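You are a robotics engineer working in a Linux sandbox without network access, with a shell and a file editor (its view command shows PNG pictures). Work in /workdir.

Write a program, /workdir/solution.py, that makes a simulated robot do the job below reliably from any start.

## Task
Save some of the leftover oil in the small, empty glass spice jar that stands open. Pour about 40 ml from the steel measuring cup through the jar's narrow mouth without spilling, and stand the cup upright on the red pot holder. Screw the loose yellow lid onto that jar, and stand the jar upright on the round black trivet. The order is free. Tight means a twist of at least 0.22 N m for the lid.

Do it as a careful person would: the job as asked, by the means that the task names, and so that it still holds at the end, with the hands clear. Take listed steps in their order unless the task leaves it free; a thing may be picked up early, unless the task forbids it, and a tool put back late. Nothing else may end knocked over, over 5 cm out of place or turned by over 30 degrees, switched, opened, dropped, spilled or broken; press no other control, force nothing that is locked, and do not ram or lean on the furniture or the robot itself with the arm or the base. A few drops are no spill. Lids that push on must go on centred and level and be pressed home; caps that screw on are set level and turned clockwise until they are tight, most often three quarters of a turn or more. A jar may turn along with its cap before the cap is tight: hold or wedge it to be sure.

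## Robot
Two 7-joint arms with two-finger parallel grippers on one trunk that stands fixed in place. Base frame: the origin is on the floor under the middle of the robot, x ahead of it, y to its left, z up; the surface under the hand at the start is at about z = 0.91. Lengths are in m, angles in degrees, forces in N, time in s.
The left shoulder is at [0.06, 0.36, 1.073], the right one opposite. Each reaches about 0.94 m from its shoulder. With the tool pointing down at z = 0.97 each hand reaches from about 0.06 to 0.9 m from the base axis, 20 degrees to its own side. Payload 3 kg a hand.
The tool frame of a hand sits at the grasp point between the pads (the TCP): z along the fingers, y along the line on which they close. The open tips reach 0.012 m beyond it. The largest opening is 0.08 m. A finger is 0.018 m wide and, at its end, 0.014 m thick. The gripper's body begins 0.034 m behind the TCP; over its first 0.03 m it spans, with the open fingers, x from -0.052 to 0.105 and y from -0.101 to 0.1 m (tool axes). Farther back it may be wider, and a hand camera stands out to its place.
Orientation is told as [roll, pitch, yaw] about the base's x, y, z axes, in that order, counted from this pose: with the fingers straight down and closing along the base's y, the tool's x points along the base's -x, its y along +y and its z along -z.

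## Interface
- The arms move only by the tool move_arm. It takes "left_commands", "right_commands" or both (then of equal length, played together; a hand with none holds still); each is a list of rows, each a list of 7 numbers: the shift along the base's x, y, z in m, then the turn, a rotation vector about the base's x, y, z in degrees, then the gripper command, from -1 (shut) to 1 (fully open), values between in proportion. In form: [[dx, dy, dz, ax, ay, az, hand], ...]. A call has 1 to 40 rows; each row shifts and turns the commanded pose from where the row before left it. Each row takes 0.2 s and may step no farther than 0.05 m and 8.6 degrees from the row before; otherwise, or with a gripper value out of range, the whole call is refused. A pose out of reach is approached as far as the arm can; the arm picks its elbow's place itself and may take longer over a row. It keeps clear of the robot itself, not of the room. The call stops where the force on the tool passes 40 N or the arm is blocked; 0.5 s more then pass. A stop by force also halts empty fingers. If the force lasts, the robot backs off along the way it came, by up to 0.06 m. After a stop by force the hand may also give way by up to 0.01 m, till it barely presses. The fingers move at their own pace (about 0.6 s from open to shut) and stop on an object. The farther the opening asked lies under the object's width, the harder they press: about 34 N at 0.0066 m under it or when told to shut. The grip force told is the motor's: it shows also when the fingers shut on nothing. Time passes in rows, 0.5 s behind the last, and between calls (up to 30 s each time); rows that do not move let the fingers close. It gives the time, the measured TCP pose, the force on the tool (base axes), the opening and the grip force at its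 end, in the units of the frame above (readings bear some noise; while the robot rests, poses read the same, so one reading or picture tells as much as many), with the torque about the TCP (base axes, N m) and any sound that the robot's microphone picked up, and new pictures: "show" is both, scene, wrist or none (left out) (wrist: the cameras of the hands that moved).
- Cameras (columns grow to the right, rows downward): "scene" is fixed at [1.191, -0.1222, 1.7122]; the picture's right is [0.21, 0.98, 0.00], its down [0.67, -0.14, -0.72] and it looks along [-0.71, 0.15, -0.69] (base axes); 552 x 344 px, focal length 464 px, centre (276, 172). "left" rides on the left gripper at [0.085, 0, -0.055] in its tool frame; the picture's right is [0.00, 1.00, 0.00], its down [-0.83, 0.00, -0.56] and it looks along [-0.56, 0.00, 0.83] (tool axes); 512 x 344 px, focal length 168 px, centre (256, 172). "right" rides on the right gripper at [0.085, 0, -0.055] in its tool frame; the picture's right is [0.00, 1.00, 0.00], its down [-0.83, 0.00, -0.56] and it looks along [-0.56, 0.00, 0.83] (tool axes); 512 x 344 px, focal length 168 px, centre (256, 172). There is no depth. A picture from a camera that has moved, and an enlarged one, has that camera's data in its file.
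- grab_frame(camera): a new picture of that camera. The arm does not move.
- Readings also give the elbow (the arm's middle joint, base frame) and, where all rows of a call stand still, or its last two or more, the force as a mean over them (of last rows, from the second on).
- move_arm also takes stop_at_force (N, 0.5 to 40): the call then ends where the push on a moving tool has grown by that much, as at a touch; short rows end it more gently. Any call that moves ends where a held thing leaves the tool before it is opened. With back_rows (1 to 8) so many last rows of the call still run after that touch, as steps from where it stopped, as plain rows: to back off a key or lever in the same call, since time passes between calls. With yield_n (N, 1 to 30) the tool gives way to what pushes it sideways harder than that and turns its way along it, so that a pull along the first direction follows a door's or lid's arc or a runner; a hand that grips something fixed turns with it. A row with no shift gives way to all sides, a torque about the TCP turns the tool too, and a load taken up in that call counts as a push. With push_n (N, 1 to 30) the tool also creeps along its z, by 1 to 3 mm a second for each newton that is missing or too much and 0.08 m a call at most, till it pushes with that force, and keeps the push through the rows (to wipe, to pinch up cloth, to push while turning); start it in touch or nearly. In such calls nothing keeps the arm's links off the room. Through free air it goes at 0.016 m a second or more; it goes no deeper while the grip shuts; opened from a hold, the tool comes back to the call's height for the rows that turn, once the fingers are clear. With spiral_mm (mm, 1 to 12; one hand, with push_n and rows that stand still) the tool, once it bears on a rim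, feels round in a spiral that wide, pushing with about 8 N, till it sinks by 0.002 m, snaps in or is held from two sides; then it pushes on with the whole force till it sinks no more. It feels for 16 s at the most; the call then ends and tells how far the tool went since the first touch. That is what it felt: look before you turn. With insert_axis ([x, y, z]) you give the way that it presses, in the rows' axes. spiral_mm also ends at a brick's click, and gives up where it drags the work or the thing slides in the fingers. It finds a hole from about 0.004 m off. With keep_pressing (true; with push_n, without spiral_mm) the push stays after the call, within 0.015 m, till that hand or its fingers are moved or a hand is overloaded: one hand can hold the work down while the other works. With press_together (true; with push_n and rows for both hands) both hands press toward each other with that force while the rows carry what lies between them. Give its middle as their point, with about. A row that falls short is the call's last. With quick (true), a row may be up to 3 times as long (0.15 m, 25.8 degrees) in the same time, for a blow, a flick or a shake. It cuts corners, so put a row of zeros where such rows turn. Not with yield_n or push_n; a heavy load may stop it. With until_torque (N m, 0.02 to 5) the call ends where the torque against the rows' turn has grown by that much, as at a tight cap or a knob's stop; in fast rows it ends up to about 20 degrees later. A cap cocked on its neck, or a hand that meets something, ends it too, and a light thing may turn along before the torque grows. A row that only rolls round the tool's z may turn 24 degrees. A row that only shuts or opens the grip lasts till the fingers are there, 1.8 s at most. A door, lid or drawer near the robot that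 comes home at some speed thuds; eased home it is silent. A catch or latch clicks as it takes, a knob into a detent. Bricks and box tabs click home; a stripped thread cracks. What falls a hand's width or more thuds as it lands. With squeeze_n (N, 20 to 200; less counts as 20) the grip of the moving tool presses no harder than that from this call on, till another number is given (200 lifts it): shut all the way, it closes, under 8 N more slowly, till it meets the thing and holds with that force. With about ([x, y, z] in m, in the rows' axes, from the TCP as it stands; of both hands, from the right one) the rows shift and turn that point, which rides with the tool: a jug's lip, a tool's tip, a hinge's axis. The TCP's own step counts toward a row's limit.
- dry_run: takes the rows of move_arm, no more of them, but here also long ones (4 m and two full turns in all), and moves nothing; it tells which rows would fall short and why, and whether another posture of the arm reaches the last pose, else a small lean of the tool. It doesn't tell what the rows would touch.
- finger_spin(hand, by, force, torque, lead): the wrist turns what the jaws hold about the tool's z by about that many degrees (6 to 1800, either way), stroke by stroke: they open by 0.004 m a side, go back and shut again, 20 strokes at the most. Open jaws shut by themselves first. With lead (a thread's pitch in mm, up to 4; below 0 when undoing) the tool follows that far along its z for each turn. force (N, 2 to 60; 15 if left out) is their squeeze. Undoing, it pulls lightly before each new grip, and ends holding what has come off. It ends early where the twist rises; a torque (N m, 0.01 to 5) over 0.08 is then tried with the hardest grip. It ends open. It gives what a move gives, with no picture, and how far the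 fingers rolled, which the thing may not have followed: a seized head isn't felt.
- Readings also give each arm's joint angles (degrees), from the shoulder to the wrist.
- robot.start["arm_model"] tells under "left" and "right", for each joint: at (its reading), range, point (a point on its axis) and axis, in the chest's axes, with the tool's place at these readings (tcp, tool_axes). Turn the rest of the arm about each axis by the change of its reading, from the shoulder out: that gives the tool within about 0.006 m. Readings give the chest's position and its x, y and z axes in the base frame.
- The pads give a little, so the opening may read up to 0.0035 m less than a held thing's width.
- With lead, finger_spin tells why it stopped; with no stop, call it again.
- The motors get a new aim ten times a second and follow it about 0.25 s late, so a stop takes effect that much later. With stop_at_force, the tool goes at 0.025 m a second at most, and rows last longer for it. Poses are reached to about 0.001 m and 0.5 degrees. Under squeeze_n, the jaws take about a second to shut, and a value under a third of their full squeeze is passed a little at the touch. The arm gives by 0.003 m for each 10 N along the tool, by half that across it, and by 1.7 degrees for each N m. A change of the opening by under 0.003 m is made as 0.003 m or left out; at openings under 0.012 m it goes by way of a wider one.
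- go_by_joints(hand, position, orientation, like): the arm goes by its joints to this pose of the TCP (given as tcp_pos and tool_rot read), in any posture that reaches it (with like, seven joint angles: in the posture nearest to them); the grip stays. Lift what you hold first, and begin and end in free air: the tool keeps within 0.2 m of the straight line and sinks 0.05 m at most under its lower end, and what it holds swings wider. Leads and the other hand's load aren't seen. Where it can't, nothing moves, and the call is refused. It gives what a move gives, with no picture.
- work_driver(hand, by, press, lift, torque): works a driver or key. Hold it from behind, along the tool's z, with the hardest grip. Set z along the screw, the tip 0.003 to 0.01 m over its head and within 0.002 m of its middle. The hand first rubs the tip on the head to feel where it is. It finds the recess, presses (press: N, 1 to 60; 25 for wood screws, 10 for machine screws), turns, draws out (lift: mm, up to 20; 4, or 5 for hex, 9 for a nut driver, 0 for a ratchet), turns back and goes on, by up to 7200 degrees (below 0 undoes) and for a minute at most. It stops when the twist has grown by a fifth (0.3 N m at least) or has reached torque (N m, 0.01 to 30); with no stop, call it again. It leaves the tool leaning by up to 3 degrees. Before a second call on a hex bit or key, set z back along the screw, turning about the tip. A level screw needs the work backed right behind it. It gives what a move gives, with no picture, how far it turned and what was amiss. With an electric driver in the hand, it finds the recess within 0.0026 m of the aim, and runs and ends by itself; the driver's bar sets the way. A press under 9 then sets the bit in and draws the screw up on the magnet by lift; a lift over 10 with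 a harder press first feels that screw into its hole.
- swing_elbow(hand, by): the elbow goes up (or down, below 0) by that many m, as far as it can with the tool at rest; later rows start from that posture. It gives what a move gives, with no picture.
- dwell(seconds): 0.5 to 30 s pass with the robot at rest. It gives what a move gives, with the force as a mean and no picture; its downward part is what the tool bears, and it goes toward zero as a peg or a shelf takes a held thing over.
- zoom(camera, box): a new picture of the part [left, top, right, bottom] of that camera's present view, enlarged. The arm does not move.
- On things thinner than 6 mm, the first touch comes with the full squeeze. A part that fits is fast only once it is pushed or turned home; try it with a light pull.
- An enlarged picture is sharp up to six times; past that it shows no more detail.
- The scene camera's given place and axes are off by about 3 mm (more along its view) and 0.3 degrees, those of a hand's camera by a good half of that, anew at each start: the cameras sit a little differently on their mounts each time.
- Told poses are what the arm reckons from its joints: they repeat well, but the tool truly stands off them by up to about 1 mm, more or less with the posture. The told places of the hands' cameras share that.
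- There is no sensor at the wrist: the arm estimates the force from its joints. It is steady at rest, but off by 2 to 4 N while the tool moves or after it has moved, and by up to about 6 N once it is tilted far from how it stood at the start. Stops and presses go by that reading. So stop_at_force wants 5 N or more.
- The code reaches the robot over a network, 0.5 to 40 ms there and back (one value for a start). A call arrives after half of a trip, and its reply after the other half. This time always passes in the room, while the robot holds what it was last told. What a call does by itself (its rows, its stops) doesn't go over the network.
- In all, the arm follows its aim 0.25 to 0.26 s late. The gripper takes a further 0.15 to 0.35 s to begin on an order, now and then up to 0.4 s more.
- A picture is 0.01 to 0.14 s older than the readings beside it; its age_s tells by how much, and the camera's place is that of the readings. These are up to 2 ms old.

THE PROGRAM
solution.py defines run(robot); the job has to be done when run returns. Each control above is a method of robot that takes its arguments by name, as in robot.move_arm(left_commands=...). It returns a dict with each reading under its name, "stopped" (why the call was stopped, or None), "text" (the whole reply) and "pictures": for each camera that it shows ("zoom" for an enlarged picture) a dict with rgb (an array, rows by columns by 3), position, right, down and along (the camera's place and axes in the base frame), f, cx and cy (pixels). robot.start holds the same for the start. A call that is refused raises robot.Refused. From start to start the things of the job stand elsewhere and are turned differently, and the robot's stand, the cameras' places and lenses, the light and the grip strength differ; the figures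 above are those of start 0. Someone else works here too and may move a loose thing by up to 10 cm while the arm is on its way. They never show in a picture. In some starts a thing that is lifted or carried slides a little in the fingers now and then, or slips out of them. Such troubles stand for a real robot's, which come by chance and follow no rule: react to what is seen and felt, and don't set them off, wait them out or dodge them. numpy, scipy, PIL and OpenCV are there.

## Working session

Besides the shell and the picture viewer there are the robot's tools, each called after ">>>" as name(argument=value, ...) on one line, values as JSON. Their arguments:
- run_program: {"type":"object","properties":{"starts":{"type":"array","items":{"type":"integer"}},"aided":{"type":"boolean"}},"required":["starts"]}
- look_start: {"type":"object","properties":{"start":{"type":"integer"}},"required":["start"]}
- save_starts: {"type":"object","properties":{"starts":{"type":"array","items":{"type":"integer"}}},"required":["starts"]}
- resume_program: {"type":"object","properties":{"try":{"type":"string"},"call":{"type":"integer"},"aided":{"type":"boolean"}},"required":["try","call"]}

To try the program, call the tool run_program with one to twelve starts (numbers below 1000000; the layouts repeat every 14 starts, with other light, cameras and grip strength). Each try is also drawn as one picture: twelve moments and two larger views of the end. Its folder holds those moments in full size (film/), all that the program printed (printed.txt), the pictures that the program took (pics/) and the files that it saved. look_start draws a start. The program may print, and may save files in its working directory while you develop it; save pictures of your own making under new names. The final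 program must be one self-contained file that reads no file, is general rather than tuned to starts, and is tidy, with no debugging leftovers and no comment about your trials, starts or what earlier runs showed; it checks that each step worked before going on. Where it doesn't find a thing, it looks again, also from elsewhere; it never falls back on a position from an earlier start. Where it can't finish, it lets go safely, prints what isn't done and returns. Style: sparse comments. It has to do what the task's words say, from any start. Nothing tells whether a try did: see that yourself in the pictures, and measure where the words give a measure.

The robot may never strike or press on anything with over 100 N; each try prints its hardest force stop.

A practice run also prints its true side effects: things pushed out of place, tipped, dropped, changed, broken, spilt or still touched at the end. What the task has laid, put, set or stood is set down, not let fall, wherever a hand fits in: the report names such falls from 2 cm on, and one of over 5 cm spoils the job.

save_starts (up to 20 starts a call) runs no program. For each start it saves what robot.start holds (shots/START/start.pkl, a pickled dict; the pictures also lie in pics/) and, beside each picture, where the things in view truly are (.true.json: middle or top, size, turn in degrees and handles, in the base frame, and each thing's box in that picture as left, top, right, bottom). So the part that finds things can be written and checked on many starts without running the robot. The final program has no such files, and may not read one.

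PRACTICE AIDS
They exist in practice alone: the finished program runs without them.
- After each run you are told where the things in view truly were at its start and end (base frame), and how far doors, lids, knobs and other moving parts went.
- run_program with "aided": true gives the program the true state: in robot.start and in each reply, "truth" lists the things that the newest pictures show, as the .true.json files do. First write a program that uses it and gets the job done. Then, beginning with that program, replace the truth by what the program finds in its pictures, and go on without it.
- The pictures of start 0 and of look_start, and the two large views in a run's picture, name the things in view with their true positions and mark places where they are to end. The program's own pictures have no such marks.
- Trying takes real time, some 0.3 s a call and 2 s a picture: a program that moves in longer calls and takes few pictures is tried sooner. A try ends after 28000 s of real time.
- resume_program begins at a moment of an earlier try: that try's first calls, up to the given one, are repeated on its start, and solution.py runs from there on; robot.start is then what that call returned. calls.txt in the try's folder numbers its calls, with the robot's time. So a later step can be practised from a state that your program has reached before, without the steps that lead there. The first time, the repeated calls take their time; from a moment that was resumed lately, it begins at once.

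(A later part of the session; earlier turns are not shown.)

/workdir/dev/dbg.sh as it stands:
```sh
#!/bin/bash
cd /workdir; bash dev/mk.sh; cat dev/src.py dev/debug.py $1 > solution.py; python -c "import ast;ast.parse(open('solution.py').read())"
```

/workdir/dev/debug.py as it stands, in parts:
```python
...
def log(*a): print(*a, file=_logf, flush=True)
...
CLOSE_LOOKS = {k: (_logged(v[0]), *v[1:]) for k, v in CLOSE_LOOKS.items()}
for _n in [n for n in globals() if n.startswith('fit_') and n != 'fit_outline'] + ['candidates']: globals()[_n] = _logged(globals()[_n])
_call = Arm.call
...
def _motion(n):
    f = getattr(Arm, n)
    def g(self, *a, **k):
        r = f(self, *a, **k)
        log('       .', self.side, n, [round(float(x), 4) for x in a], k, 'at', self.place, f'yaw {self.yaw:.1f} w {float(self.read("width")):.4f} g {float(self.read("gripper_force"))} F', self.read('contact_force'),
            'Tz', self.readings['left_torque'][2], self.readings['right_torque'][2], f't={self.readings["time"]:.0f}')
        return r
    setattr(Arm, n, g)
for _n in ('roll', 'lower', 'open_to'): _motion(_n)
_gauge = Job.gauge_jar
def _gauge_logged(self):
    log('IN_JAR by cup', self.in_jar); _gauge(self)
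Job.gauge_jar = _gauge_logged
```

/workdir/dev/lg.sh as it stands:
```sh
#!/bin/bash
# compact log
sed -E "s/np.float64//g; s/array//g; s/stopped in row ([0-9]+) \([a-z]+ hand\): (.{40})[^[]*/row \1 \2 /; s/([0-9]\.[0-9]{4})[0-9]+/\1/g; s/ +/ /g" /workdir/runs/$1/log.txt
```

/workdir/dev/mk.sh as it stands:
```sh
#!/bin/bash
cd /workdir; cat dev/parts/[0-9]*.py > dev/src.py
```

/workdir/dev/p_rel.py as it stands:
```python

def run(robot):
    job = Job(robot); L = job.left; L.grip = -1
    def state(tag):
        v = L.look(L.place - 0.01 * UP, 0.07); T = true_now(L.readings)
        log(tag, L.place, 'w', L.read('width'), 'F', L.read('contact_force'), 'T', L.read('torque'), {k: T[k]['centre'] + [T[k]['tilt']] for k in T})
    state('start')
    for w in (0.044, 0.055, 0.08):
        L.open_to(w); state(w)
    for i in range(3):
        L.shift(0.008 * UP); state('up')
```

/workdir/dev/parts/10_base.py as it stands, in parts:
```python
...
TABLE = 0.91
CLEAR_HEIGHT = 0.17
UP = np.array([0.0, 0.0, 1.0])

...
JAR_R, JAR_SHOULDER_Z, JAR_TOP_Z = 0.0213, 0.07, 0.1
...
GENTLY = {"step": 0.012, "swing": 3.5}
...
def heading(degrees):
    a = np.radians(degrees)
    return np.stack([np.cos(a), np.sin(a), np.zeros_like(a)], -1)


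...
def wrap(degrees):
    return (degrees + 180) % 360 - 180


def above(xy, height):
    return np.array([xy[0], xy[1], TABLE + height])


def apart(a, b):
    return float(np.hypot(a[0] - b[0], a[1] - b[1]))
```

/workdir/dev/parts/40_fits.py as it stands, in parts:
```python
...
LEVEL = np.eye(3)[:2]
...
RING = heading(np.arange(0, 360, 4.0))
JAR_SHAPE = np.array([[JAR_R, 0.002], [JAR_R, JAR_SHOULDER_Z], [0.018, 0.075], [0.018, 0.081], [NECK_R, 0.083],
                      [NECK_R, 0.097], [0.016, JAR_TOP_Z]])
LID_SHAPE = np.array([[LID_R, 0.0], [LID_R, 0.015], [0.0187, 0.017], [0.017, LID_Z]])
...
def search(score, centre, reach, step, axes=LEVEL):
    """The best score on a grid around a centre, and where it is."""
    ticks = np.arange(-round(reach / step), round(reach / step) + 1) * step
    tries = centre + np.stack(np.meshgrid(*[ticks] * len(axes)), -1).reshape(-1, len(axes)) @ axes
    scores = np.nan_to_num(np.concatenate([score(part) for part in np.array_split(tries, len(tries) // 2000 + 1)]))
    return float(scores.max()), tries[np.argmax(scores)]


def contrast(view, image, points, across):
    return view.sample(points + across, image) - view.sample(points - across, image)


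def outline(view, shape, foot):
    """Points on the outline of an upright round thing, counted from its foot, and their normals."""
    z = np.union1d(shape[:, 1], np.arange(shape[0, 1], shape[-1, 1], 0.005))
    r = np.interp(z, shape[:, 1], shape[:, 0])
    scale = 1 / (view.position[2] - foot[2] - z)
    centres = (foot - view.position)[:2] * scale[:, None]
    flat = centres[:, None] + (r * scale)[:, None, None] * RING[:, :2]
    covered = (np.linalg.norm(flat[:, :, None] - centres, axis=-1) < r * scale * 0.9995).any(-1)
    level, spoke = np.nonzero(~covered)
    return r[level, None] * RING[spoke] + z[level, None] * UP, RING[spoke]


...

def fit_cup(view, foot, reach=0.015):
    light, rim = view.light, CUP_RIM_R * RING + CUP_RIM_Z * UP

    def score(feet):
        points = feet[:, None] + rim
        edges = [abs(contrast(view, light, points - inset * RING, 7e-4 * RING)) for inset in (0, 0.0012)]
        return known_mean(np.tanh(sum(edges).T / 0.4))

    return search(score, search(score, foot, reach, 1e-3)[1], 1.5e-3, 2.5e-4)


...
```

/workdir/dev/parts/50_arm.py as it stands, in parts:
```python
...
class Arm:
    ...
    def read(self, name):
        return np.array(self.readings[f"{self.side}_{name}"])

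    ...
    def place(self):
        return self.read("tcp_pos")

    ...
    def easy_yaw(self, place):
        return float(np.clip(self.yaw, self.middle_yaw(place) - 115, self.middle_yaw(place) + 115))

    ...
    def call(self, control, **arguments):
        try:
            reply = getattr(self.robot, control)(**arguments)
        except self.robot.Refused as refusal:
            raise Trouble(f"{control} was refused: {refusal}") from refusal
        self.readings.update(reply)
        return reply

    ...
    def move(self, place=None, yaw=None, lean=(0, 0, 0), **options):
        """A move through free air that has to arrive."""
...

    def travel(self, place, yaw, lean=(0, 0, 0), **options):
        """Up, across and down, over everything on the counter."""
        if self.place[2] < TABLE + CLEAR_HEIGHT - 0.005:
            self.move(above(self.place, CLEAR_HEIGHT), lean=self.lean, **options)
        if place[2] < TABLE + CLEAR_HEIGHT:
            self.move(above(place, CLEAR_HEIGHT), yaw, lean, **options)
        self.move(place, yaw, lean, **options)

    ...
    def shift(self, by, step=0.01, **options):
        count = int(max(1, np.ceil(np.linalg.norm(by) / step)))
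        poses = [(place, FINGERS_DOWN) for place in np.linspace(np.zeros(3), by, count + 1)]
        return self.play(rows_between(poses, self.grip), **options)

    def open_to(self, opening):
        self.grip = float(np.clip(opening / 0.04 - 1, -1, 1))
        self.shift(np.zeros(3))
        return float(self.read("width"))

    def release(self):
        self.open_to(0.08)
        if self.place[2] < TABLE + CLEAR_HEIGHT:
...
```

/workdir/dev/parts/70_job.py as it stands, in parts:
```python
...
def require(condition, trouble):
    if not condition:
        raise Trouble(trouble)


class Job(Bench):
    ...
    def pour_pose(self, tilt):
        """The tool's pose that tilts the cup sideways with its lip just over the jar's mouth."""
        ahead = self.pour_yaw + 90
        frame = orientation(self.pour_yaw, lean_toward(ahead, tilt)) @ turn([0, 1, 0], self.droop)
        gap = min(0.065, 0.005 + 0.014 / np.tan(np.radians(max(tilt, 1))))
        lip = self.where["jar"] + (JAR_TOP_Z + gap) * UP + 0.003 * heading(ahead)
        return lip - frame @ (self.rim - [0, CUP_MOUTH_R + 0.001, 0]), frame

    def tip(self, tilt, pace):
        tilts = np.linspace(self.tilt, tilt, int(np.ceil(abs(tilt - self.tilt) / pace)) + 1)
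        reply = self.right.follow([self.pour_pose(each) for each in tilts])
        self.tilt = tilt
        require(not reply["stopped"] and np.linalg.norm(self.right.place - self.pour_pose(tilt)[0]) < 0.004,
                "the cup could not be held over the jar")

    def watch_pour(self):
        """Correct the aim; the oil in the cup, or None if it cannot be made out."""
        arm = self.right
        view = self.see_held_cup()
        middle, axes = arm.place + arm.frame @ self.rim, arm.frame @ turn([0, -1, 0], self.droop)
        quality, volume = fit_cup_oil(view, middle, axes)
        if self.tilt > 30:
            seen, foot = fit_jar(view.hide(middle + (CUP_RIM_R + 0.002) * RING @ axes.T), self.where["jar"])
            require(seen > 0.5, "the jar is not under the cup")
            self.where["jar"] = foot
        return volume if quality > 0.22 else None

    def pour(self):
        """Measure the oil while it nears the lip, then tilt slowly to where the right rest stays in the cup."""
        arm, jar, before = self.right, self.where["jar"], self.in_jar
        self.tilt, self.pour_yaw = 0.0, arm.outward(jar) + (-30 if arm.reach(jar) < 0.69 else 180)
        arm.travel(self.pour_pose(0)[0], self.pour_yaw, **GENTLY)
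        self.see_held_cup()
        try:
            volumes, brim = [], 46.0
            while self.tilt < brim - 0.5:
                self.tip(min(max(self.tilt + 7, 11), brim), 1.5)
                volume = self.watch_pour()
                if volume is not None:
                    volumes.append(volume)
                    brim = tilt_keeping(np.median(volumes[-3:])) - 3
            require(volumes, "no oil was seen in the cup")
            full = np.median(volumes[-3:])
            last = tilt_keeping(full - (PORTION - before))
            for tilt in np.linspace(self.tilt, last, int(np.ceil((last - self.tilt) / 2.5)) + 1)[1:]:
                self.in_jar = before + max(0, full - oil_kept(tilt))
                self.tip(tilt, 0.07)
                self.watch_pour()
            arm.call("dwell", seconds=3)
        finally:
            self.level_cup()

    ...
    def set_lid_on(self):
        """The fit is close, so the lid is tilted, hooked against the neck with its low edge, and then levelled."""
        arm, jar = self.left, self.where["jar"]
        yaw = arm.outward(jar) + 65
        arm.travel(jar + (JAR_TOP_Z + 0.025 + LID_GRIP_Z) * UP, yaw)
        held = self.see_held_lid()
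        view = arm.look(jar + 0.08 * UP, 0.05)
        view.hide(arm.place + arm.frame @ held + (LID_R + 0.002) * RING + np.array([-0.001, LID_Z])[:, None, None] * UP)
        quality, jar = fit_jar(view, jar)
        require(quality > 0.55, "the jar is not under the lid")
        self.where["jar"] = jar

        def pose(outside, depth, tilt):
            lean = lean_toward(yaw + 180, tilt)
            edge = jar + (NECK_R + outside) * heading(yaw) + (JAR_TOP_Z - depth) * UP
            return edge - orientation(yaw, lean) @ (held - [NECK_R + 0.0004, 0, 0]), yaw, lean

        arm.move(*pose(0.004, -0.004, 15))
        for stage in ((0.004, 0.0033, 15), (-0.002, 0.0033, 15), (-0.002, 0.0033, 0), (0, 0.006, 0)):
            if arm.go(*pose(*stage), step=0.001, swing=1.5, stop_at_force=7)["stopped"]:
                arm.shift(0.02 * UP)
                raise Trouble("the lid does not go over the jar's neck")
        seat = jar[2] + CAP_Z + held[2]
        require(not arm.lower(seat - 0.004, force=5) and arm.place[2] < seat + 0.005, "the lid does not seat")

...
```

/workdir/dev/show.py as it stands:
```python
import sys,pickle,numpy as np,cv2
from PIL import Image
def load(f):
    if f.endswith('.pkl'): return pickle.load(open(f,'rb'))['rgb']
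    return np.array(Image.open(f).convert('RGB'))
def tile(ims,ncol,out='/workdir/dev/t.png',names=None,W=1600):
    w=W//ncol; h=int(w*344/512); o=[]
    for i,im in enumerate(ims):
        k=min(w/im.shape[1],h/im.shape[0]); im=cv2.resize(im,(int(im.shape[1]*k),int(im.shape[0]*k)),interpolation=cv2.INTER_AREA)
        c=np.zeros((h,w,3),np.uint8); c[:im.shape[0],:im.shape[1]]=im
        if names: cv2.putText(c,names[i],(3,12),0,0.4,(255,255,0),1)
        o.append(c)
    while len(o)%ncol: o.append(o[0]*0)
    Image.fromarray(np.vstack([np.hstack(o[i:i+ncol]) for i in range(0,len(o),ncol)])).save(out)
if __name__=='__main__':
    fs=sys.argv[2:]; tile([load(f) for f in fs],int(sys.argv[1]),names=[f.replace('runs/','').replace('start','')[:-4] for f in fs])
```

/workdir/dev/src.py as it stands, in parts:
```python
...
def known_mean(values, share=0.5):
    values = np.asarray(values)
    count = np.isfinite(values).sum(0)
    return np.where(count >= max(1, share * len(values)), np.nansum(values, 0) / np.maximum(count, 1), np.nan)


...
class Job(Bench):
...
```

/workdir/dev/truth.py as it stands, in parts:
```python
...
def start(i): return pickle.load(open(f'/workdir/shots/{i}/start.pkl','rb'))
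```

View /workdir/dev/t.png

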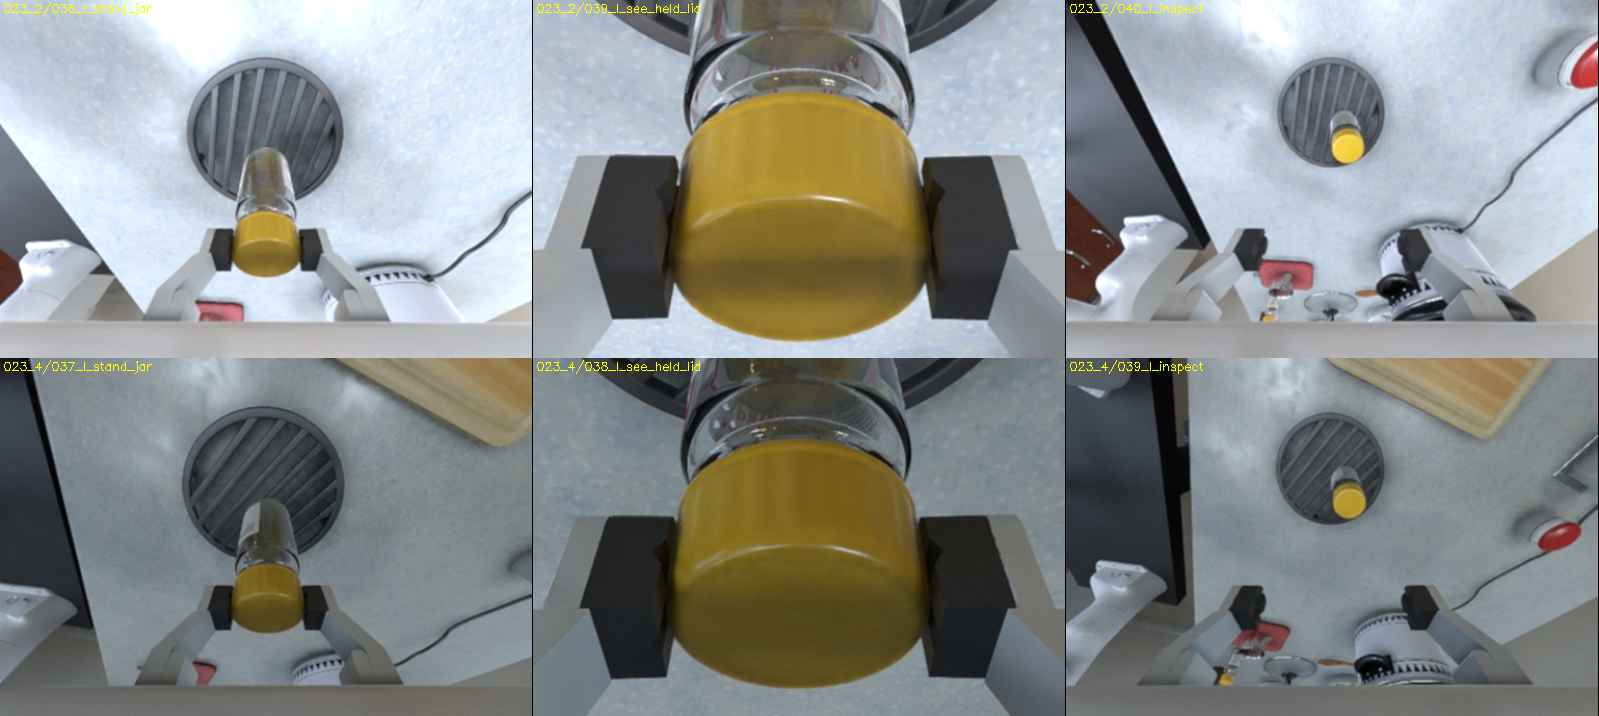

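```bash
cd /workdir; cat >> dev/debug.py <<'EOF'
def resumed(robot):
    robot.start['pictures'] = {s: robot.grab_frame(camera=s)['pictures'][s] for s in ('left', 'right')}
    return Job(robot)
EOF
sed -i 's/job = Job(robot)/job = resumed(robot)/' dev/p_rel.py; bash dev/dbg.sh dev/p_rel.py
```

```text
(no output)
```

>>> resume_program(try="023_start2", call=189, aided=true)

```text
start 2: the program ran to its end; ended at 376 s after 22 calls; force stops 0; side effects: none; picture: runs/027_start2/film.png
truly, at the start (base frame, m): measuring cup middle [0.684, -0.072, 0.936], turned -105.0 degrees; paprika jar middle [0.439, -0.032, 0.96], turned 164.0 degrees; pot holder middle [0.58, -0.34, 0.916], turned 90.0 degrees; trivet top [0.703, 0.206, 0.928], turned -98.0 degrees; lid middle [0.54, -0.48, 1.004], turned 90.0 degrees; lid middle [0.52, 0.07, 0.919], turned 90.0 degrees; oregano jar middle [0.54, -0.48, 0.96], turned 90.0 degrees; trivet middle [0.703, 0.206, 0.919], turned -98.0 degrees
truly, at the end (base frame, m): measuring cup middle [0.598, -0.292, 0.947], turned 75.0 degrees; paprika jar middle [0.707, 0.204, 0.978], turned 18.0 degrees; pot holder middle [0.58, -0.34, 0.916], turned 90.0 degrees; trivet top [0.703, 0.206, 0.928], turned -98.0 degrees; lid middle [0.707, 0.204, 1.022], turned 166.0 degrees; trivet middle [0.703, 0.206, 0.919], turned -98.0 degrees; lid middle [0.54, -0.48, 1.004], turned 90.0 degrees; kitchen timer's dial middle [1.035, 0.32, 0.958], turned to 0.0 degrees (shut 0.0, open 355.0); kitchen timer middle [1.035, 0.32, 0.927], turned 90.0 degrees; pepper mill middle [0.48, -0.7, 1.0], turned 90.0 degrees; bamboo chopping board middle [0.671, 0.573, 0.915], turned 93.0 degrees; oregano jar middle [0.54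, -0.48, 0.96], turned 90.0 degrees; slow cooker cord middle [1.099, 0.235, 0.924]; salt shaker middle [0.53, -0.62, 0.954], turned 90.0 degrees
truly, parts that move: kitchen timer's dial turns from 0 (shut) to 355 (open) degrees: 0 at the start, 0 to 0 on the way, 0 at the end
```

```bash
cd /workdir; bash dev/lg.sh 027_start2 | grep -v "^\[" | cut -c1-260; python dev/show.py 3 $(ls runs/027_start2/*.pkl | head -6)
```

```text
start [0.7046 0.207 1.0284] w 0.0382 F [ 0.2 -0.2 0. ] T [-0.02 -0.05 -0.03] {'cup': [0.598, -0.292, 0.947, 1], 'jar': [0.705, 0.204, 0.978, 0], 'pad': [0.58, -0.34, 0.916, 0], 'lid': [0.705, 0.204, 1.023, 0], 'trivet': [0.703, 0.206, 0.919, 0]}
 . left open_to [0.044] {} at [0.7046 0.207 1.0284] yaw -85.1 w 0.0443 g 0.0 F [ 0.1 -0.1 -0.1] Tz -0.03 -0.18 t=365
0.044 [0.7046 0.207 1.0284] w 0.0443 F [ 0.2 -0.1 0.1] T [-0.1 -0.05 -0.02] {'cup': [0.598, -0.292, 0.947, 1], 'jar': [0.707, 0.204, 0.978, 0], 'pad': [0.58, -0.34, 0.916, 0], 'lid': [0.707, 0.204, 1.022, 0], 'trivet': [0.703, 0.206, 0.919, 0]}
 . left open_to [0.055] {} at [0.7046 0.207 1.0284] yaw -85.1 w 0.0551 g 0.1 F [ 0.2 0.1 -0.1] Tz -0.03 -0.18 t=367
0.055 [0.7046 0.207 1.0284] w 0.0551 F [0.2 0.1 0.1] T [-0.14 -0.04 -0.02] {'cup': [0.598, -0.292, 0.947, 1], 'jar': [0.707, 0.204, 0.978, 0], 'pad': [0.58, -0.34, 0.916, 0], 'lid': [0.707, 0.204, 1.022, 0], 'trivet': [0.703, 0.206, 0.919, 0]}
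 . left open_to [0.08] {} at [0.7046 0.207 1.0284] yaw -85.1 w 0.0799 g 0.2 F [ 0.2 0. -0.1] Tz -0.02 -0.18 t=369
0.08 [0.7046 0.207 1.0284] w 0.0799 F [ 0.1 -0.2 -0.2] T [-0.08 -0.05 -0.02] {'cup': [0.598, -0.292, 0.947, 1], 'jar': [0.707, 0.204, 0.978, 0], 'pad': [0.58, -0.34, 0.916, 0], 'lid': [0.707, 0.204, 1.022, 0], 'trivet': [0.703, 0.206, 0.919, 0]}
up [0.7042 0.2072 1.0361] w 0.0799 F [-0.8 -0.1 -1.1] T [-0.04 -0.25 -0.08] {'cup': [0.598, -0.292, 0.947, 1], 'jar': [0.707, 0.204, 0.978, 0], 'pad': [0.58, -0.34, 0.916, 0], 'lid': [0.707, 0.204, 1.022, 0], 'trivet': [0.703, 0.206, 0.919, 0]}
up [0.7043 0.2073 1.0444] w 0.0799 F [ 0.8 -1.5 -1.1] T [ 0.16 -0.06 -0.15] {'cup': [0.598, -0.292, 0.947, 1], 'jar': [0.707, 0.204, 0.978, 0], 'pad': [0.58, -0.34, 0.916, 0], 'lid': [0.707, 0.204, 1.022, 0], 'trivet': [0.703, 0.206, 0.919, 0]}
up [0.7043 0.2071 1.0524] w 0.0799 F [-0.5 -1.9 0. ] T [ 0.14 -0.09 -0.11] {'cup': [0.598, -0.292, 0.947, 1], 'jar': [0.707, 0.204, 0.978, 0], 'pad': [0.58, -0.34, 0.916, 0], 'lid': [0.707, 0.204, 1.022, 0], 'trivet': [0.703, 0.206, 0.919, 0]}
```

View /workdir/dev/t.png

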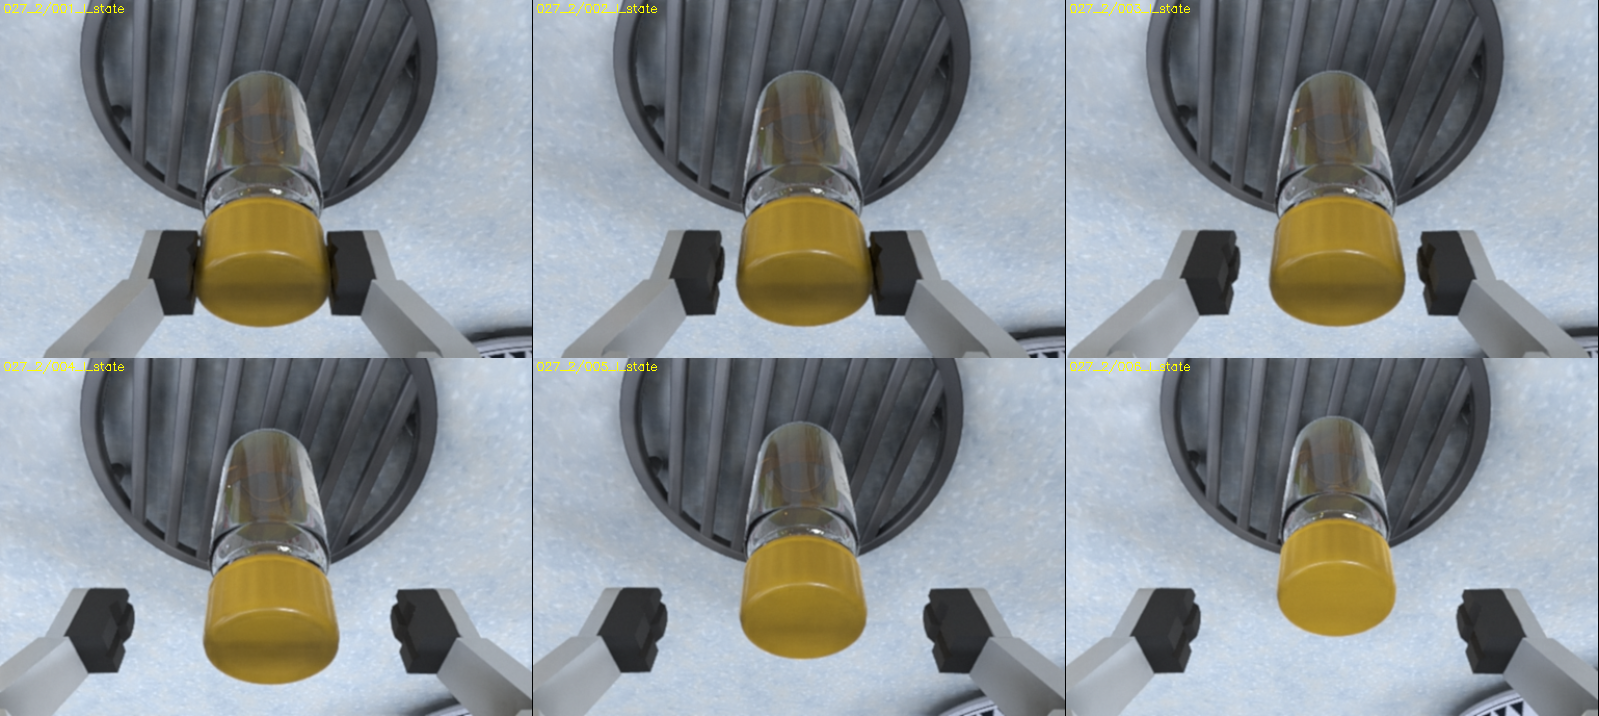

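```bash
cd /workdir; python - <<'EOF'
def sub(p, pairs):
    s=open(p).read()
    for a,b in pairs:
        assert s.count(a)==1,(p,a,s.count(a))
        s=s.replace(a,b)
    open(p,'w').write(s)

s=open('dev/parts/40_fits.py').read()
a=s.index('def outline(view'); b=s.index('def fit_cup(view')
s=s[:a]+'''def outline(view, shape, foot, lowest=0.0):
    """Points on the outline of an upright round thing, counted from its foot, and their normals."""
    z = np.union1d(shape[:, 1], np.arange(shape[0, 1], shape[-1, 1], 0.005))
    r = np.interp(z, shape[:, 1], shape[:, 0])
    scale = 1 / (view.position[2] - foot[2] - z)
    centres = (foot - view.position)[:2] * scale[:, None]
    flat = centres[:, None] + (r * scale)[:, None, None] * RING[:, :2]
    covered = (np.linalg.norm(flat[:, :, None] - centres, axis=-1) < r * scale * 0.9995).any(-1)
    level, spoke = np.nonzero(~covered & (z >= lowest)[:, None])
    return r[level, None] * RING[spoke] + z[level, None] * UP, RING[spoke]


def shoulder_band(view, foot):
    """Both edges of the dark band on the near side of the jar's shoulder, and their normals."""
    near = RING[RING @ (view.position - foot) > 0]
    return np.r_[JAR_R * near + JAR_SHOULDER_Z * UP, 0.0197 * near + 0.0724 * UP], np.r_[0.55 * near - 0.83 * UP, -near]


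def fit_edges(view, image, edges_at, foot, reach, axes=LEVEL):
    """Where the image rises most evenly across a thing's edges: how well, from 0 to 1, and the foot."""
    def score(feet):
        steps = [contrast(view, image, feet[:, None] + offsets, width * normals) for offsets, normals in edges]
        return np.mean([known_mean(np.tanh(4 * each.T), 0.4) for each in steps], 0)

    for reach, step, width in ((reach, 1e-3, 1e-3), (2e-3, 4e-4, 7e-4), (6e-4, 1e-4, 5e-4)):
        edges = edges_at(foot)
        quality, foot = search(score, foot, reach, step, axes)
    return quality, foot


def fit_jar(view, foot, reach=0.015):
    return fit_edges(view, view.light, lambda at: [outline(view, JAR_SHAPE, at, 0.058), shoulder_band(view, at)], foot, reach)


def fit_lid(view, foot, reach=0.015, axes=LEVEL):
    return fit_edges(view, -view.yellow, lambda at: [outline(view, LID_SHAPE, at)], foot, reach, axes)


'''+s[b:]
open('dev/parts/40_fits.py','w').write(s)

sub('dev/parts/50_arm.py',[
('''    def travel(self, place, yaw, lean=(0, 0, 0), **options):
        """Up, across and down, over everything on the counter."""
        if self.place[2] < TABLE + CLEAR_HEIGHT - 0.005:
            self.move(above(self.place, CLEAR_HEIGHT), lean=self.lean, **options)
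''','''    def rise(self, height, **options):
        if self.place[2] < TABLE + height - 0.005:
            self.move(above(self.place, height), lean=self.lean, **options)

    def swing(self, place, yaw):
        """Go high up by the joints; on a straight way the shoulder may flip over and run into its stop."""
        outward = self.outward(place)
        posture = [-self.sign * outward, 0, 0, 100, 0, 85, self.sign * (yaw - outward)]
        self.rise(SWING_HEIGHT)
        with suppress(Trouble):
            self.call("go_by_joints", hand=self.side, position=above(place, max(SWING_HEIGHT, place[2] - TABLE)).tolist(),
                      orientation=[0, 0, float(wrap(yaw))], like=[float(angle) for angle in posture])

    def travel(self, place, yaw, lean=(0, 0, 0), **options):
        """Up, across and down, over everything on the counter."""
        if self.grip > 0 and (apart(self.place, place) > 0.2 or abs(self.read("joint angles")[2]) > 60):
            self.swing(place, yaw)
        self.rise(CLEAR_HEIGHT, **options)
'''),
('''    def open_to(self, opening):
        self.grip = float(np.clip(opening / 0.04 - 1, -1, 1))
        self.shift(np.zeros(3))
        return float(self.read("width"))
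''','''    def open_to(self, opening):
        """A hold is eased first, since a thing may cling to an opening finger."""
        eased = [float(self.read("width")) + 0.006] if self.grip < 0 < opening else []
        for width in (*eased, opening):
            self.grip = float(np.clip(width / 0.04 - 1, -1, 1))
            self.shift(np.zeros(3))
'''),
])
sub('dev/parts/10_base.py',[("CLEAR_HEIGHT = 0.17\n","CLEAR_HEIGHT, SWING_HEIGHT = 0.17, 0.3\n")])
sub('dev/parts/70_job.py',[
('require(seen > 0.5, "the jar is not under the cup")','require(seen > 0.5, "the jar is not under the cup")'),
('require(quality > 0.55, "the jar is not under the lid")','require(quality > 0.4, "the jar is not under the lid")'),
("        arm.travel(self.pour_pose(0)[0], self.pour_yaw, **GENTLY)\n",
 "        arm.travel(self.pour_pose(0)[0], arm.easy_yaw(jar), **GENTLY)\n        arm.move(yaw=self.pour_yaw, **GENTLY)\n"),
("(JAR_TOP_Z + gap) * UP + 0.003 * heading(ahead)","(JAR_TOP_Z + gap) * UP + 0.0045 * heading(ahead) + 0.001 * heading(self.pour_yaw)"),
("self.tip(tilt, 0.07)","self.tip(tilt, 0.05)"),
("(last - self.tilt) / 2.5)","(last - self.tilt) / 1.8)"),
])
s=open('dev/debug.py').read()
s=s.replace("n != 'fit_outline'","n != 'fit_edges'").replace("for _n in ('roll', 'lower', 'open_to'): _motion(_n)","""for _n in ('roll', 'lower', 'open_to'): _motion(_n)
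_swing = Arm.swing
def _swing_logged(self, place, yaw):
    q = np.int32(self.read('joint angles')); _swing(self, place, yaw)
    log('       ~ swing', self.side, q, '->', np.int32(self.read('joint angles')), self.place, f'yaw {self.yaw:.0f} want {yaw:.0f} t={self.readings["time"]:.0f}')
Arm.swing = _swing_logged""")
open('dev/debug.py','w').write(s)
EOF
grep -n "open_to" dev/parts/*.py; bash dev/dbg.sh
```

```text
dev/parts/50_arm.py:172:    def open_to(self, opening):
dev/parts/50_arm.py:180:        self.open_to(0.08)
dev/parts/70_job.py:63:        arm.open_to(0)
dev/parts/70_job.py:87:        arm.open_to(0.05)
dev/parts/70_job.py:102:        arm.open_to(0)
dev/parts/70_job.py:247:        arm.open_to(0)
dev/parts/70_job.py:296:            arm.open_to(0.055)
dev/parts/70_job.py:298:            arm.open_to(0)
dev/parts/70_job.py:319:                right.open_to(0)
dev/parts/70_job.py:323:                right.open_to(0.08)
dev/parts/70_job.py:327:            right.open_to(0.08)
```

```bash
cd /workdir; ls; ls dev dev/parts; wc -l dev/parts/*; ls runs | tail -5
```

```text
dev
pics
runs
shots
solution.py
start0
dev:
base0.py
col.py
collect.py
cupg.py
dbg.sh
debug.py
fing0.py
fing1.py
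fing2.py
jumps.py
kin.py
kpour.py
lg.sh
meas.py
mk.sh
mv.py
o.txt
ov.py
p_grip.py
p_pour.py
p_q.py
p_rel.py
p_seat.py
p_twist.py
parts
r.py
sheet.py
sheet0.png
sheet1.png
sheet2.png
sheet3.png
show.py
src.py
t.png
t2.png
tcup.py
tfit.py
thandle.py
theld.py
tile.py
tjar.py
tjar2.py
tjar3.py
tjar4.py
tlid.py
toil.py
tpad.py
truth.py
tsurvey.py

dev/parts:
10_base.py
20_view.py
30_survey.py
40_fits.py
45_oil.py
50_arm.py
60_bench.py
70_job.py
   72 dev/parts/10_base.py
   93 dev/parts/20_view.py
   99 dev/parts/30_survey.py
   96 dev/parts/40_fits.py
   77 dev/parts/45_oil.py
  216 dev/parts/50_arm.py
   86 dev/parts/60_bench.py
  417 dev/parts/70_job.py
 1156 total
024_start10
024_start12
025_start10
026_start2
027_start2
```

```bash
cd /workdir; cat dev/parts/10_base.py dev/parts/20_view.py dev/parts/30_survey.py
```

```text
"""Pour 40 ml of oil into the spice jar, cap the jar and put cup and jar in their places.

The right hand works the cup and later holds the jar; the left hand works jar and lid.
Lengths are in m, angles in degrees, volumes in ml.
"""
from contextlib import suppress

import cv2
import numpy as np
from scipy.optimize import brentq, minimize
from scipy.spatial.transform import Rotation

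TABLE = 0.91
CLEAR_HEIGHT, SWING_HEIGHT = 0.17, 0.3
UP = np.array([0.0, 0.0, 1.0])

SHOULDER = {"left": np.array([0.06, 0.36]), "right": np.array([0.06, -0.36])}
FINGERS_DOWN = np.diag([-1.0, 1.0, -1.0])
CAMERA_PLACE = np.array([0.085, 0.0, -0.055])
CAMERA_AXES = np.array([[0.0, 1.0, 0.0], [-0.8269, 0.0, -0.5623], [-0.5623, 0.0, 0.8269]])

CUP_RIM_R, CUP_RIM_Z = 0.0399, 0.051
CUP_MOUTH_R, CUP_FLOOR_R, CUP_DEPTH = 0.038, 0.036, 0.05
HANDLE_WIDTH, HANDLE_Z = 0.017, 0.05
JAR_R, JAR_SHOULDER_Z, JAR_TOP_Z = 0.0213, 0.07, 0.1
JAR_BORE_R, JAR_FLOOR_Z = 0.018, 0.0025
LID_R, LID_Z, NECK_R = 0.0193, 0.018, 0.0168
CAP_Z = 0.086
TRIVET_R, TRIVET_Z = 0.09, 0.018
PAD_R, PAD_Z = 0.125, 0.012

CUP_GRIP, CUP_GRIP_Z = 0.054, 0.049
NECK_GRIP_Z, NECK_WIDTH = 0.092, 0.0345
LID_GRIP_Z, LID_WIDTH = 0.0145, 0.0383
BODY_GRIP_Z, BODY_WIDTH = 0.028, 0.0413

PORTION, LEAST_PORTION = 39.5, 34.5
RUN_OFF = 0.0008  # how far under the lip the oil comes to rest
TWIST = 0.22  # N m
GENTLY = {"step": 0.012, "swing": 3.5}
VICE, VICE_YAW = np.array([0.56, 0.15, 1.13]), 95.0  # where both hands meet to tighten the lid


class Trouble(Exception):
    """A step that cannot be finished."""


def turn(axis, degrees):
    return Rotation.from_rotvec(np.radians(degrees) * np.asarray(axis, float)).as_matrix()


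def heading(degrees):
    a = np.radians(degrees)
    return np.stack([np.cos(a), np.sin(a), np.zeros_like(a)], -1)


def bearing(vector):
    return float(np.degrees(np.arctan2(vector[1], vector[0])))


def wrap(degrees):
    return (degrees + 180) % 360 - 180


def above(xy, height):
    return np.array([xy[0], xy[1], TABLE + height])


def apart(a, b):
    return float(np.hypot(a[0] - b[0], a[1] - b[1]))


# ---------------------------------------------------------------- pictures

class View:
    """A picture with its camera; colours are scaled so that the counter is (1, 1, 1)."""

    def __init__(self, picture, position=None, white=(160.0, 160.0, 160.0)):
        self.rgb = picture["rgb"].astype(np.float32) / np.float32(white)
        self.axes = np.array([picture["right"], picture["down"], picture["along"]], float)
        self.position = np.array(picture["position"] if position is None else position, float)
        self.f = picture["f"]
        self.centre = np.array([picture["cx"], picture["cy"]])

    def project(self, points):
        d = (np.asarray(points) - self.position) @ self.axes.T
        return self.centre + self.f * d[..., :2] / np.maximum(d[..., 2:], 1e-3)

    def sample(self, points, image=None):
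        """Values of the image at 3-D points; NaN outside the picture."""
        image = self.rgb if image is None else image
        uv = (self.project(points) - 0.5).astype(np.float32)
        rows = uv.reshape(-1, uv.shape[-2], 2)
        parts = [cv2.remap(image, rows[i:i + 30000], None, cv2.INTER_LINEAR, borderValue=(np.nan,) * 3)
                 for i in range(0, len(rows), 30000)]
        return np.concatenate(parts).reshape(uv.shape[:-1] + image.shape[2:])

    def hide_hand(self):
        """Blank what the hand's own open fingers and body may cover."""
        slope = self.centre + self.f * np.array([
            [-1.6, 1.1], [-1.6, 0.8], [-1.2, 0.74], [-0.62, 0.23], [-0.35, 0.23], [-0.35, 0.58], [-0.66, 0.8],
            [0.66, 0.8], [0.35, 0.58], [0.35, 0.23], [0.62, 0.23], [1.2, 0.74], [1.6, 0.8], [1.6, 1.1]])
        mask = cv2.fillPoly(np.zeros(self.rgb.shape[:2], np.uint8), [np.int32(slope)], 1)
        self.rgb[mask > 0] = np.nan
        return self

    def hide(self, points):
        """Blank what lies behind the hull of these points."""
        hull = cv2.convexHull(np.int32(np.clip(self.project(points).reshape(-1, 2), -1e4, 1e4)))
        self.rgb[cv2.fillPoly(np.zeros(self.rgb.shape[:2], np.uint8), [hull], 1) > 0] = np.nan
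        return self

    @property
    def light(self):
        return np.log(self.rgb.mean(2) + 0.05)

    @property
    def yellow(self):
        r, g, b = np.moveaxis(self.rgb, 2, 0)
        return (np.minimum(r, g) - b) / (g + 0.05)

    @property
    def oily(self):
        return np.log((self.rgb[..., 1] + 0.03) / (self.rgb[..., 2] + 0.03))

    @property
    def red(self):
        r, g, b = np.moveaxis(self.rgb, 2, 0)
        return (r - np.maximum(g, b)) / (r + 0.05)

    @property
    def edges(self):
        smooth = cv2.GaussianBlur(self.light, (3, 3), 0.6)
        return np.hypot(cv2.Sobel(smooth, cv2.CV_32F, 1, 0), cv2.Sobel(smooth, cv2.CV_32F, 0, 1)) / 8


def counter_colour(picture):
    view = View(picture, white=(1, 1, 1)).hide_hand()
    spots = np.stack(np.meshgrid(np.linspace(0.45, 0.8, 40), np.linspace(-0.2, 0.3, 40), [TABLE]), -1)
    return np.nanmedian(view.sample(spots.reshape(40, 40, 3)).reshape(-1, 3), axis=0)


def camera_offset(picture, opening):
    """Where a hand camera sits off its drawing, from the edges of the dark finger pads."""
    lines = []
    for s in (-1, 1):
        y = s * (opening / 2 + np.array([0.0091, 0.0075, 0.003, 0.008]))
        lines += [([0.009, y[0], -0.002], [0.009, y[0], 0.009], [0, s, 0]),
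                  ([0.006, y[1], -0.0062], [-0.005, y[1], -0.0062], [0, s, 0]),
                  ([0.009, y[2], 0.0094], [0.009, y[3], 0.0094], [0, 0, 1.8])]
    first, last, outward = np.array(lines).transpose(1, 0, 2)[:, :, None]
    points = first + (last - first) * np.linspace(0, 1, 10)[:, None]
    view = View(picture, CAMERA_PLACE)
    view.axes = CAMERA_AXES
    root = np.sqrt(view.rgb.mean(2))
    offset = np.zeros(3)
    for step, n, image, reach in ((7e-4, 9, view.light, 8e-4), (2e-4, 4, root, 5e-4), (5e-5, 4, root, 5e-4)):
        steps = np.arange(-n, n + 1) * step
        tries = offset + np.stack(np.meshgrid(steps, steps, steps), -1).reshape(-1, 3)
        seen = points - tries[:, None, None]
        rise = (view.sample(seen + reach * outward, image) - view.sample(seen - reach * outward, image)).mean(-1)
        offset = tries[np.argmax((np.sign(rise) * np.sqrt(abs(rise))).sum(1))]
    return offset


# ---------------------------------------------------------------- overview of the counter

CELL = 0.0025
GRID = np.stack(np.meshgrid(np.arange(0.22, 0.98, CELL), np.arange(-0.62, 0.62, CELL), indexing="ij"), -1)


def plan_view(view, image, height):
    return view.sample(np.dstack([GRID, np.full(GRID.shape[:2], TABLE + height)]), image)


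def shifted(plan, offset):
    move = np.float32([[1, 0, -offset[1] / CELL], [0, 1, -offset[0] / CELL]])
    return cv2.warpAffine(plan, move, plan.shape[::-1], borderValue=np.nan)


def known_mean(values, share=0.5):
    values = np.asarray(values)
    count = np.isfinite(values).sum(0)
    return np.where(count >= max(1, share * len(values)), np.nansum(values, 0) / np.maximum(count, 1), np.nan)


def band_mean(plan, inner, outer):
    n = int(outer / CELL)
    radius = np.hypot(*np.mgrid[-n:n + 1, -n:n + 1]) * CELL
    kernel = ((radius >= inner) & (radius <= outer)).astype(np.float32)
    kernel /= kernel.sum()
    known = cv2.filter2D(np.isfinite(plan).astype(np.float32), -1, kernel, borderType=cv2.BORDER_CONSTANT)
    total = cv2.filter2D(np.nan_to_num(plan), -1, kernel, borderType=cv2.BORDER_CONSTANT)
    return np.where(known > 0.6, total / np.maximum(known, 0.1), np.nan).astype(np.float32)


def lid_score(view, base=0.0):
    yellow = np.clip(plan_view(view, view.yellow, base + LID_Z - 0.004), 0, 0.35) / 0.35
    return band_mean(yellow, 0, 0.015) - 2 * band_mean(yellow, 0.03, 0.04)


def cap_score(view):
    return lid_score(view, CAP_Z)


def pad_score(view):
    red = np.clip(plan_view(view, view.red, PAD_Z) * 5 - 1, 0, 1)
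    return band_mean(red, 0, 0.1) - band_mean(red, 0.13, 0.15)


def trivet_score(view):
    light = cv2.GaussianBlur(plan_view(view, view.light, TRIVET_Z), (3, 3), 1)
    steps = [shifted(light, (TRIVET_R + 0.007) * u) - shifted(light, (TRIVET_R - 0.005) * u)
             for u in heading(np.arange(0, 360, 12.0))]
    colour = plan_view(view, np.maximum(view.red, view.yellow), TRIVET_Z)
    return known_mean(np.tanh(np.array(steps) / 0.3)) - 2 * band_mean(np.maximum(colour, 0), 0, 0.08)


def cup_score(view):
    light = plan_view(view, view.light, CUP_RIM_Z)
    dx, dy = cv2.Sobel(light, cv2.CV_32F, 0, 1) / 8, cv2.Sobel(light, cv2.CV_32F, 1, 0) / 8
    rim = []
    for u in heading(np.arange(0, 360, 10.0)):
        across = cv2.dilate(abs(dx * u[0] + dy * u[1]) - 1.5 * abs(dx * u[1] - dy * u[0]), np.ones((2, 2)))
        rim.append(shifted(np.where(np.isfinite(dx), np.tanh(across / 0.04), np.nan), CUP_RIM_R * u + CELL / 2))
    oil = band_mean(np.clip(plan_view(view, view.yellow, CUP_RIM_Z), 0, 0.2) / 0.2, 0, 0.035)
    return 0.8 * known_mean(rim, 0.6) + 0.4 * np.minimum(oil, 0.5)


def jar_score(view):
    """A slim column of glass edges, with plain counter to both sides and no colour in it."""
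    edges = view.edges
    plain = np.nanmedian(plan_view(view, edges, 0)[(abs(GRID - [0.62, 0]) < [0.2, 0.3]).all(-1)])
    busy = np.tanh(np.maximum(edges - 2 * plain, 0) / 0.025)
    away = GRID - view.position[:2]
    side = away[..., ::-1] * [1, -1] / np.maximum(np.linalg.norm(away, axis=-1, keepdims=True), 1e-6)
    levels = [band_mean(plan_view(view, busy, h), 0, 0.02) for h in (0.02, 0.055, 0.075, 0.095)]
    beside = [view.sample(np.dstack([GRID + s * side, np.full(GRID.shape[:2], TABLE + h)]), busy)
              for s in (-0.04, -0.033, 0.033, 0.04) for h in (0.02, 0.04, 0.06, 0.08, 0.1)]
    colour = band_mean(plan_view(view, np.maximum(view.yellow, view.red), 0.095), 0, 0.018)
    column = np.average(levels, 0, [1, 1, 2, 2]) + 0.5 * np.minimum(np.min(levels, 0), 0.4)
    return column - 1.5 * known_mean(beside) - 3 * np.maximum(colour - 0.05, 0)


SCORES = {"lid": lid_score, "cap": cap_score, "pad": pad_score, "trivet": trivet_score, "cup": cup_score, "jar": jar_score}


def candidates(name, views, near=None):
    """The likeliest places of a thing, as (score, xy), on which the views agree."""
    scores = np.array([SCORES[name](view) for view in views])
    seen = np.isfinite(scores).sum(0)
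    weakest = np.where(np.isfinite(scores), scores, np.inf).min(0)
    total = np.nan_to_num((known_mean(scores, 0) + weakest) / 2 * np.where(seen > 1, 1, 0.7), nan=-1)
    total[(GRID[..., 0] < 0.3) | (GRID[..., 0] > 0.92) | (abs(GRID[..., 1]) > 0.5)] = -1
    if near is not None:
        total[np.linalg.norm(GRID - near[:2], axis=-1) > 0.13] = -1
    found = []
    for _ in range(3):
        best = np.unravel_index(np.argmax(total), total.shape)
        found.append((float(total[best]), GRID[best].copy()))
        total[np.linalg.norm(GRID - GRID[best], axis=-1) < 0.05] = -1
    return found
```

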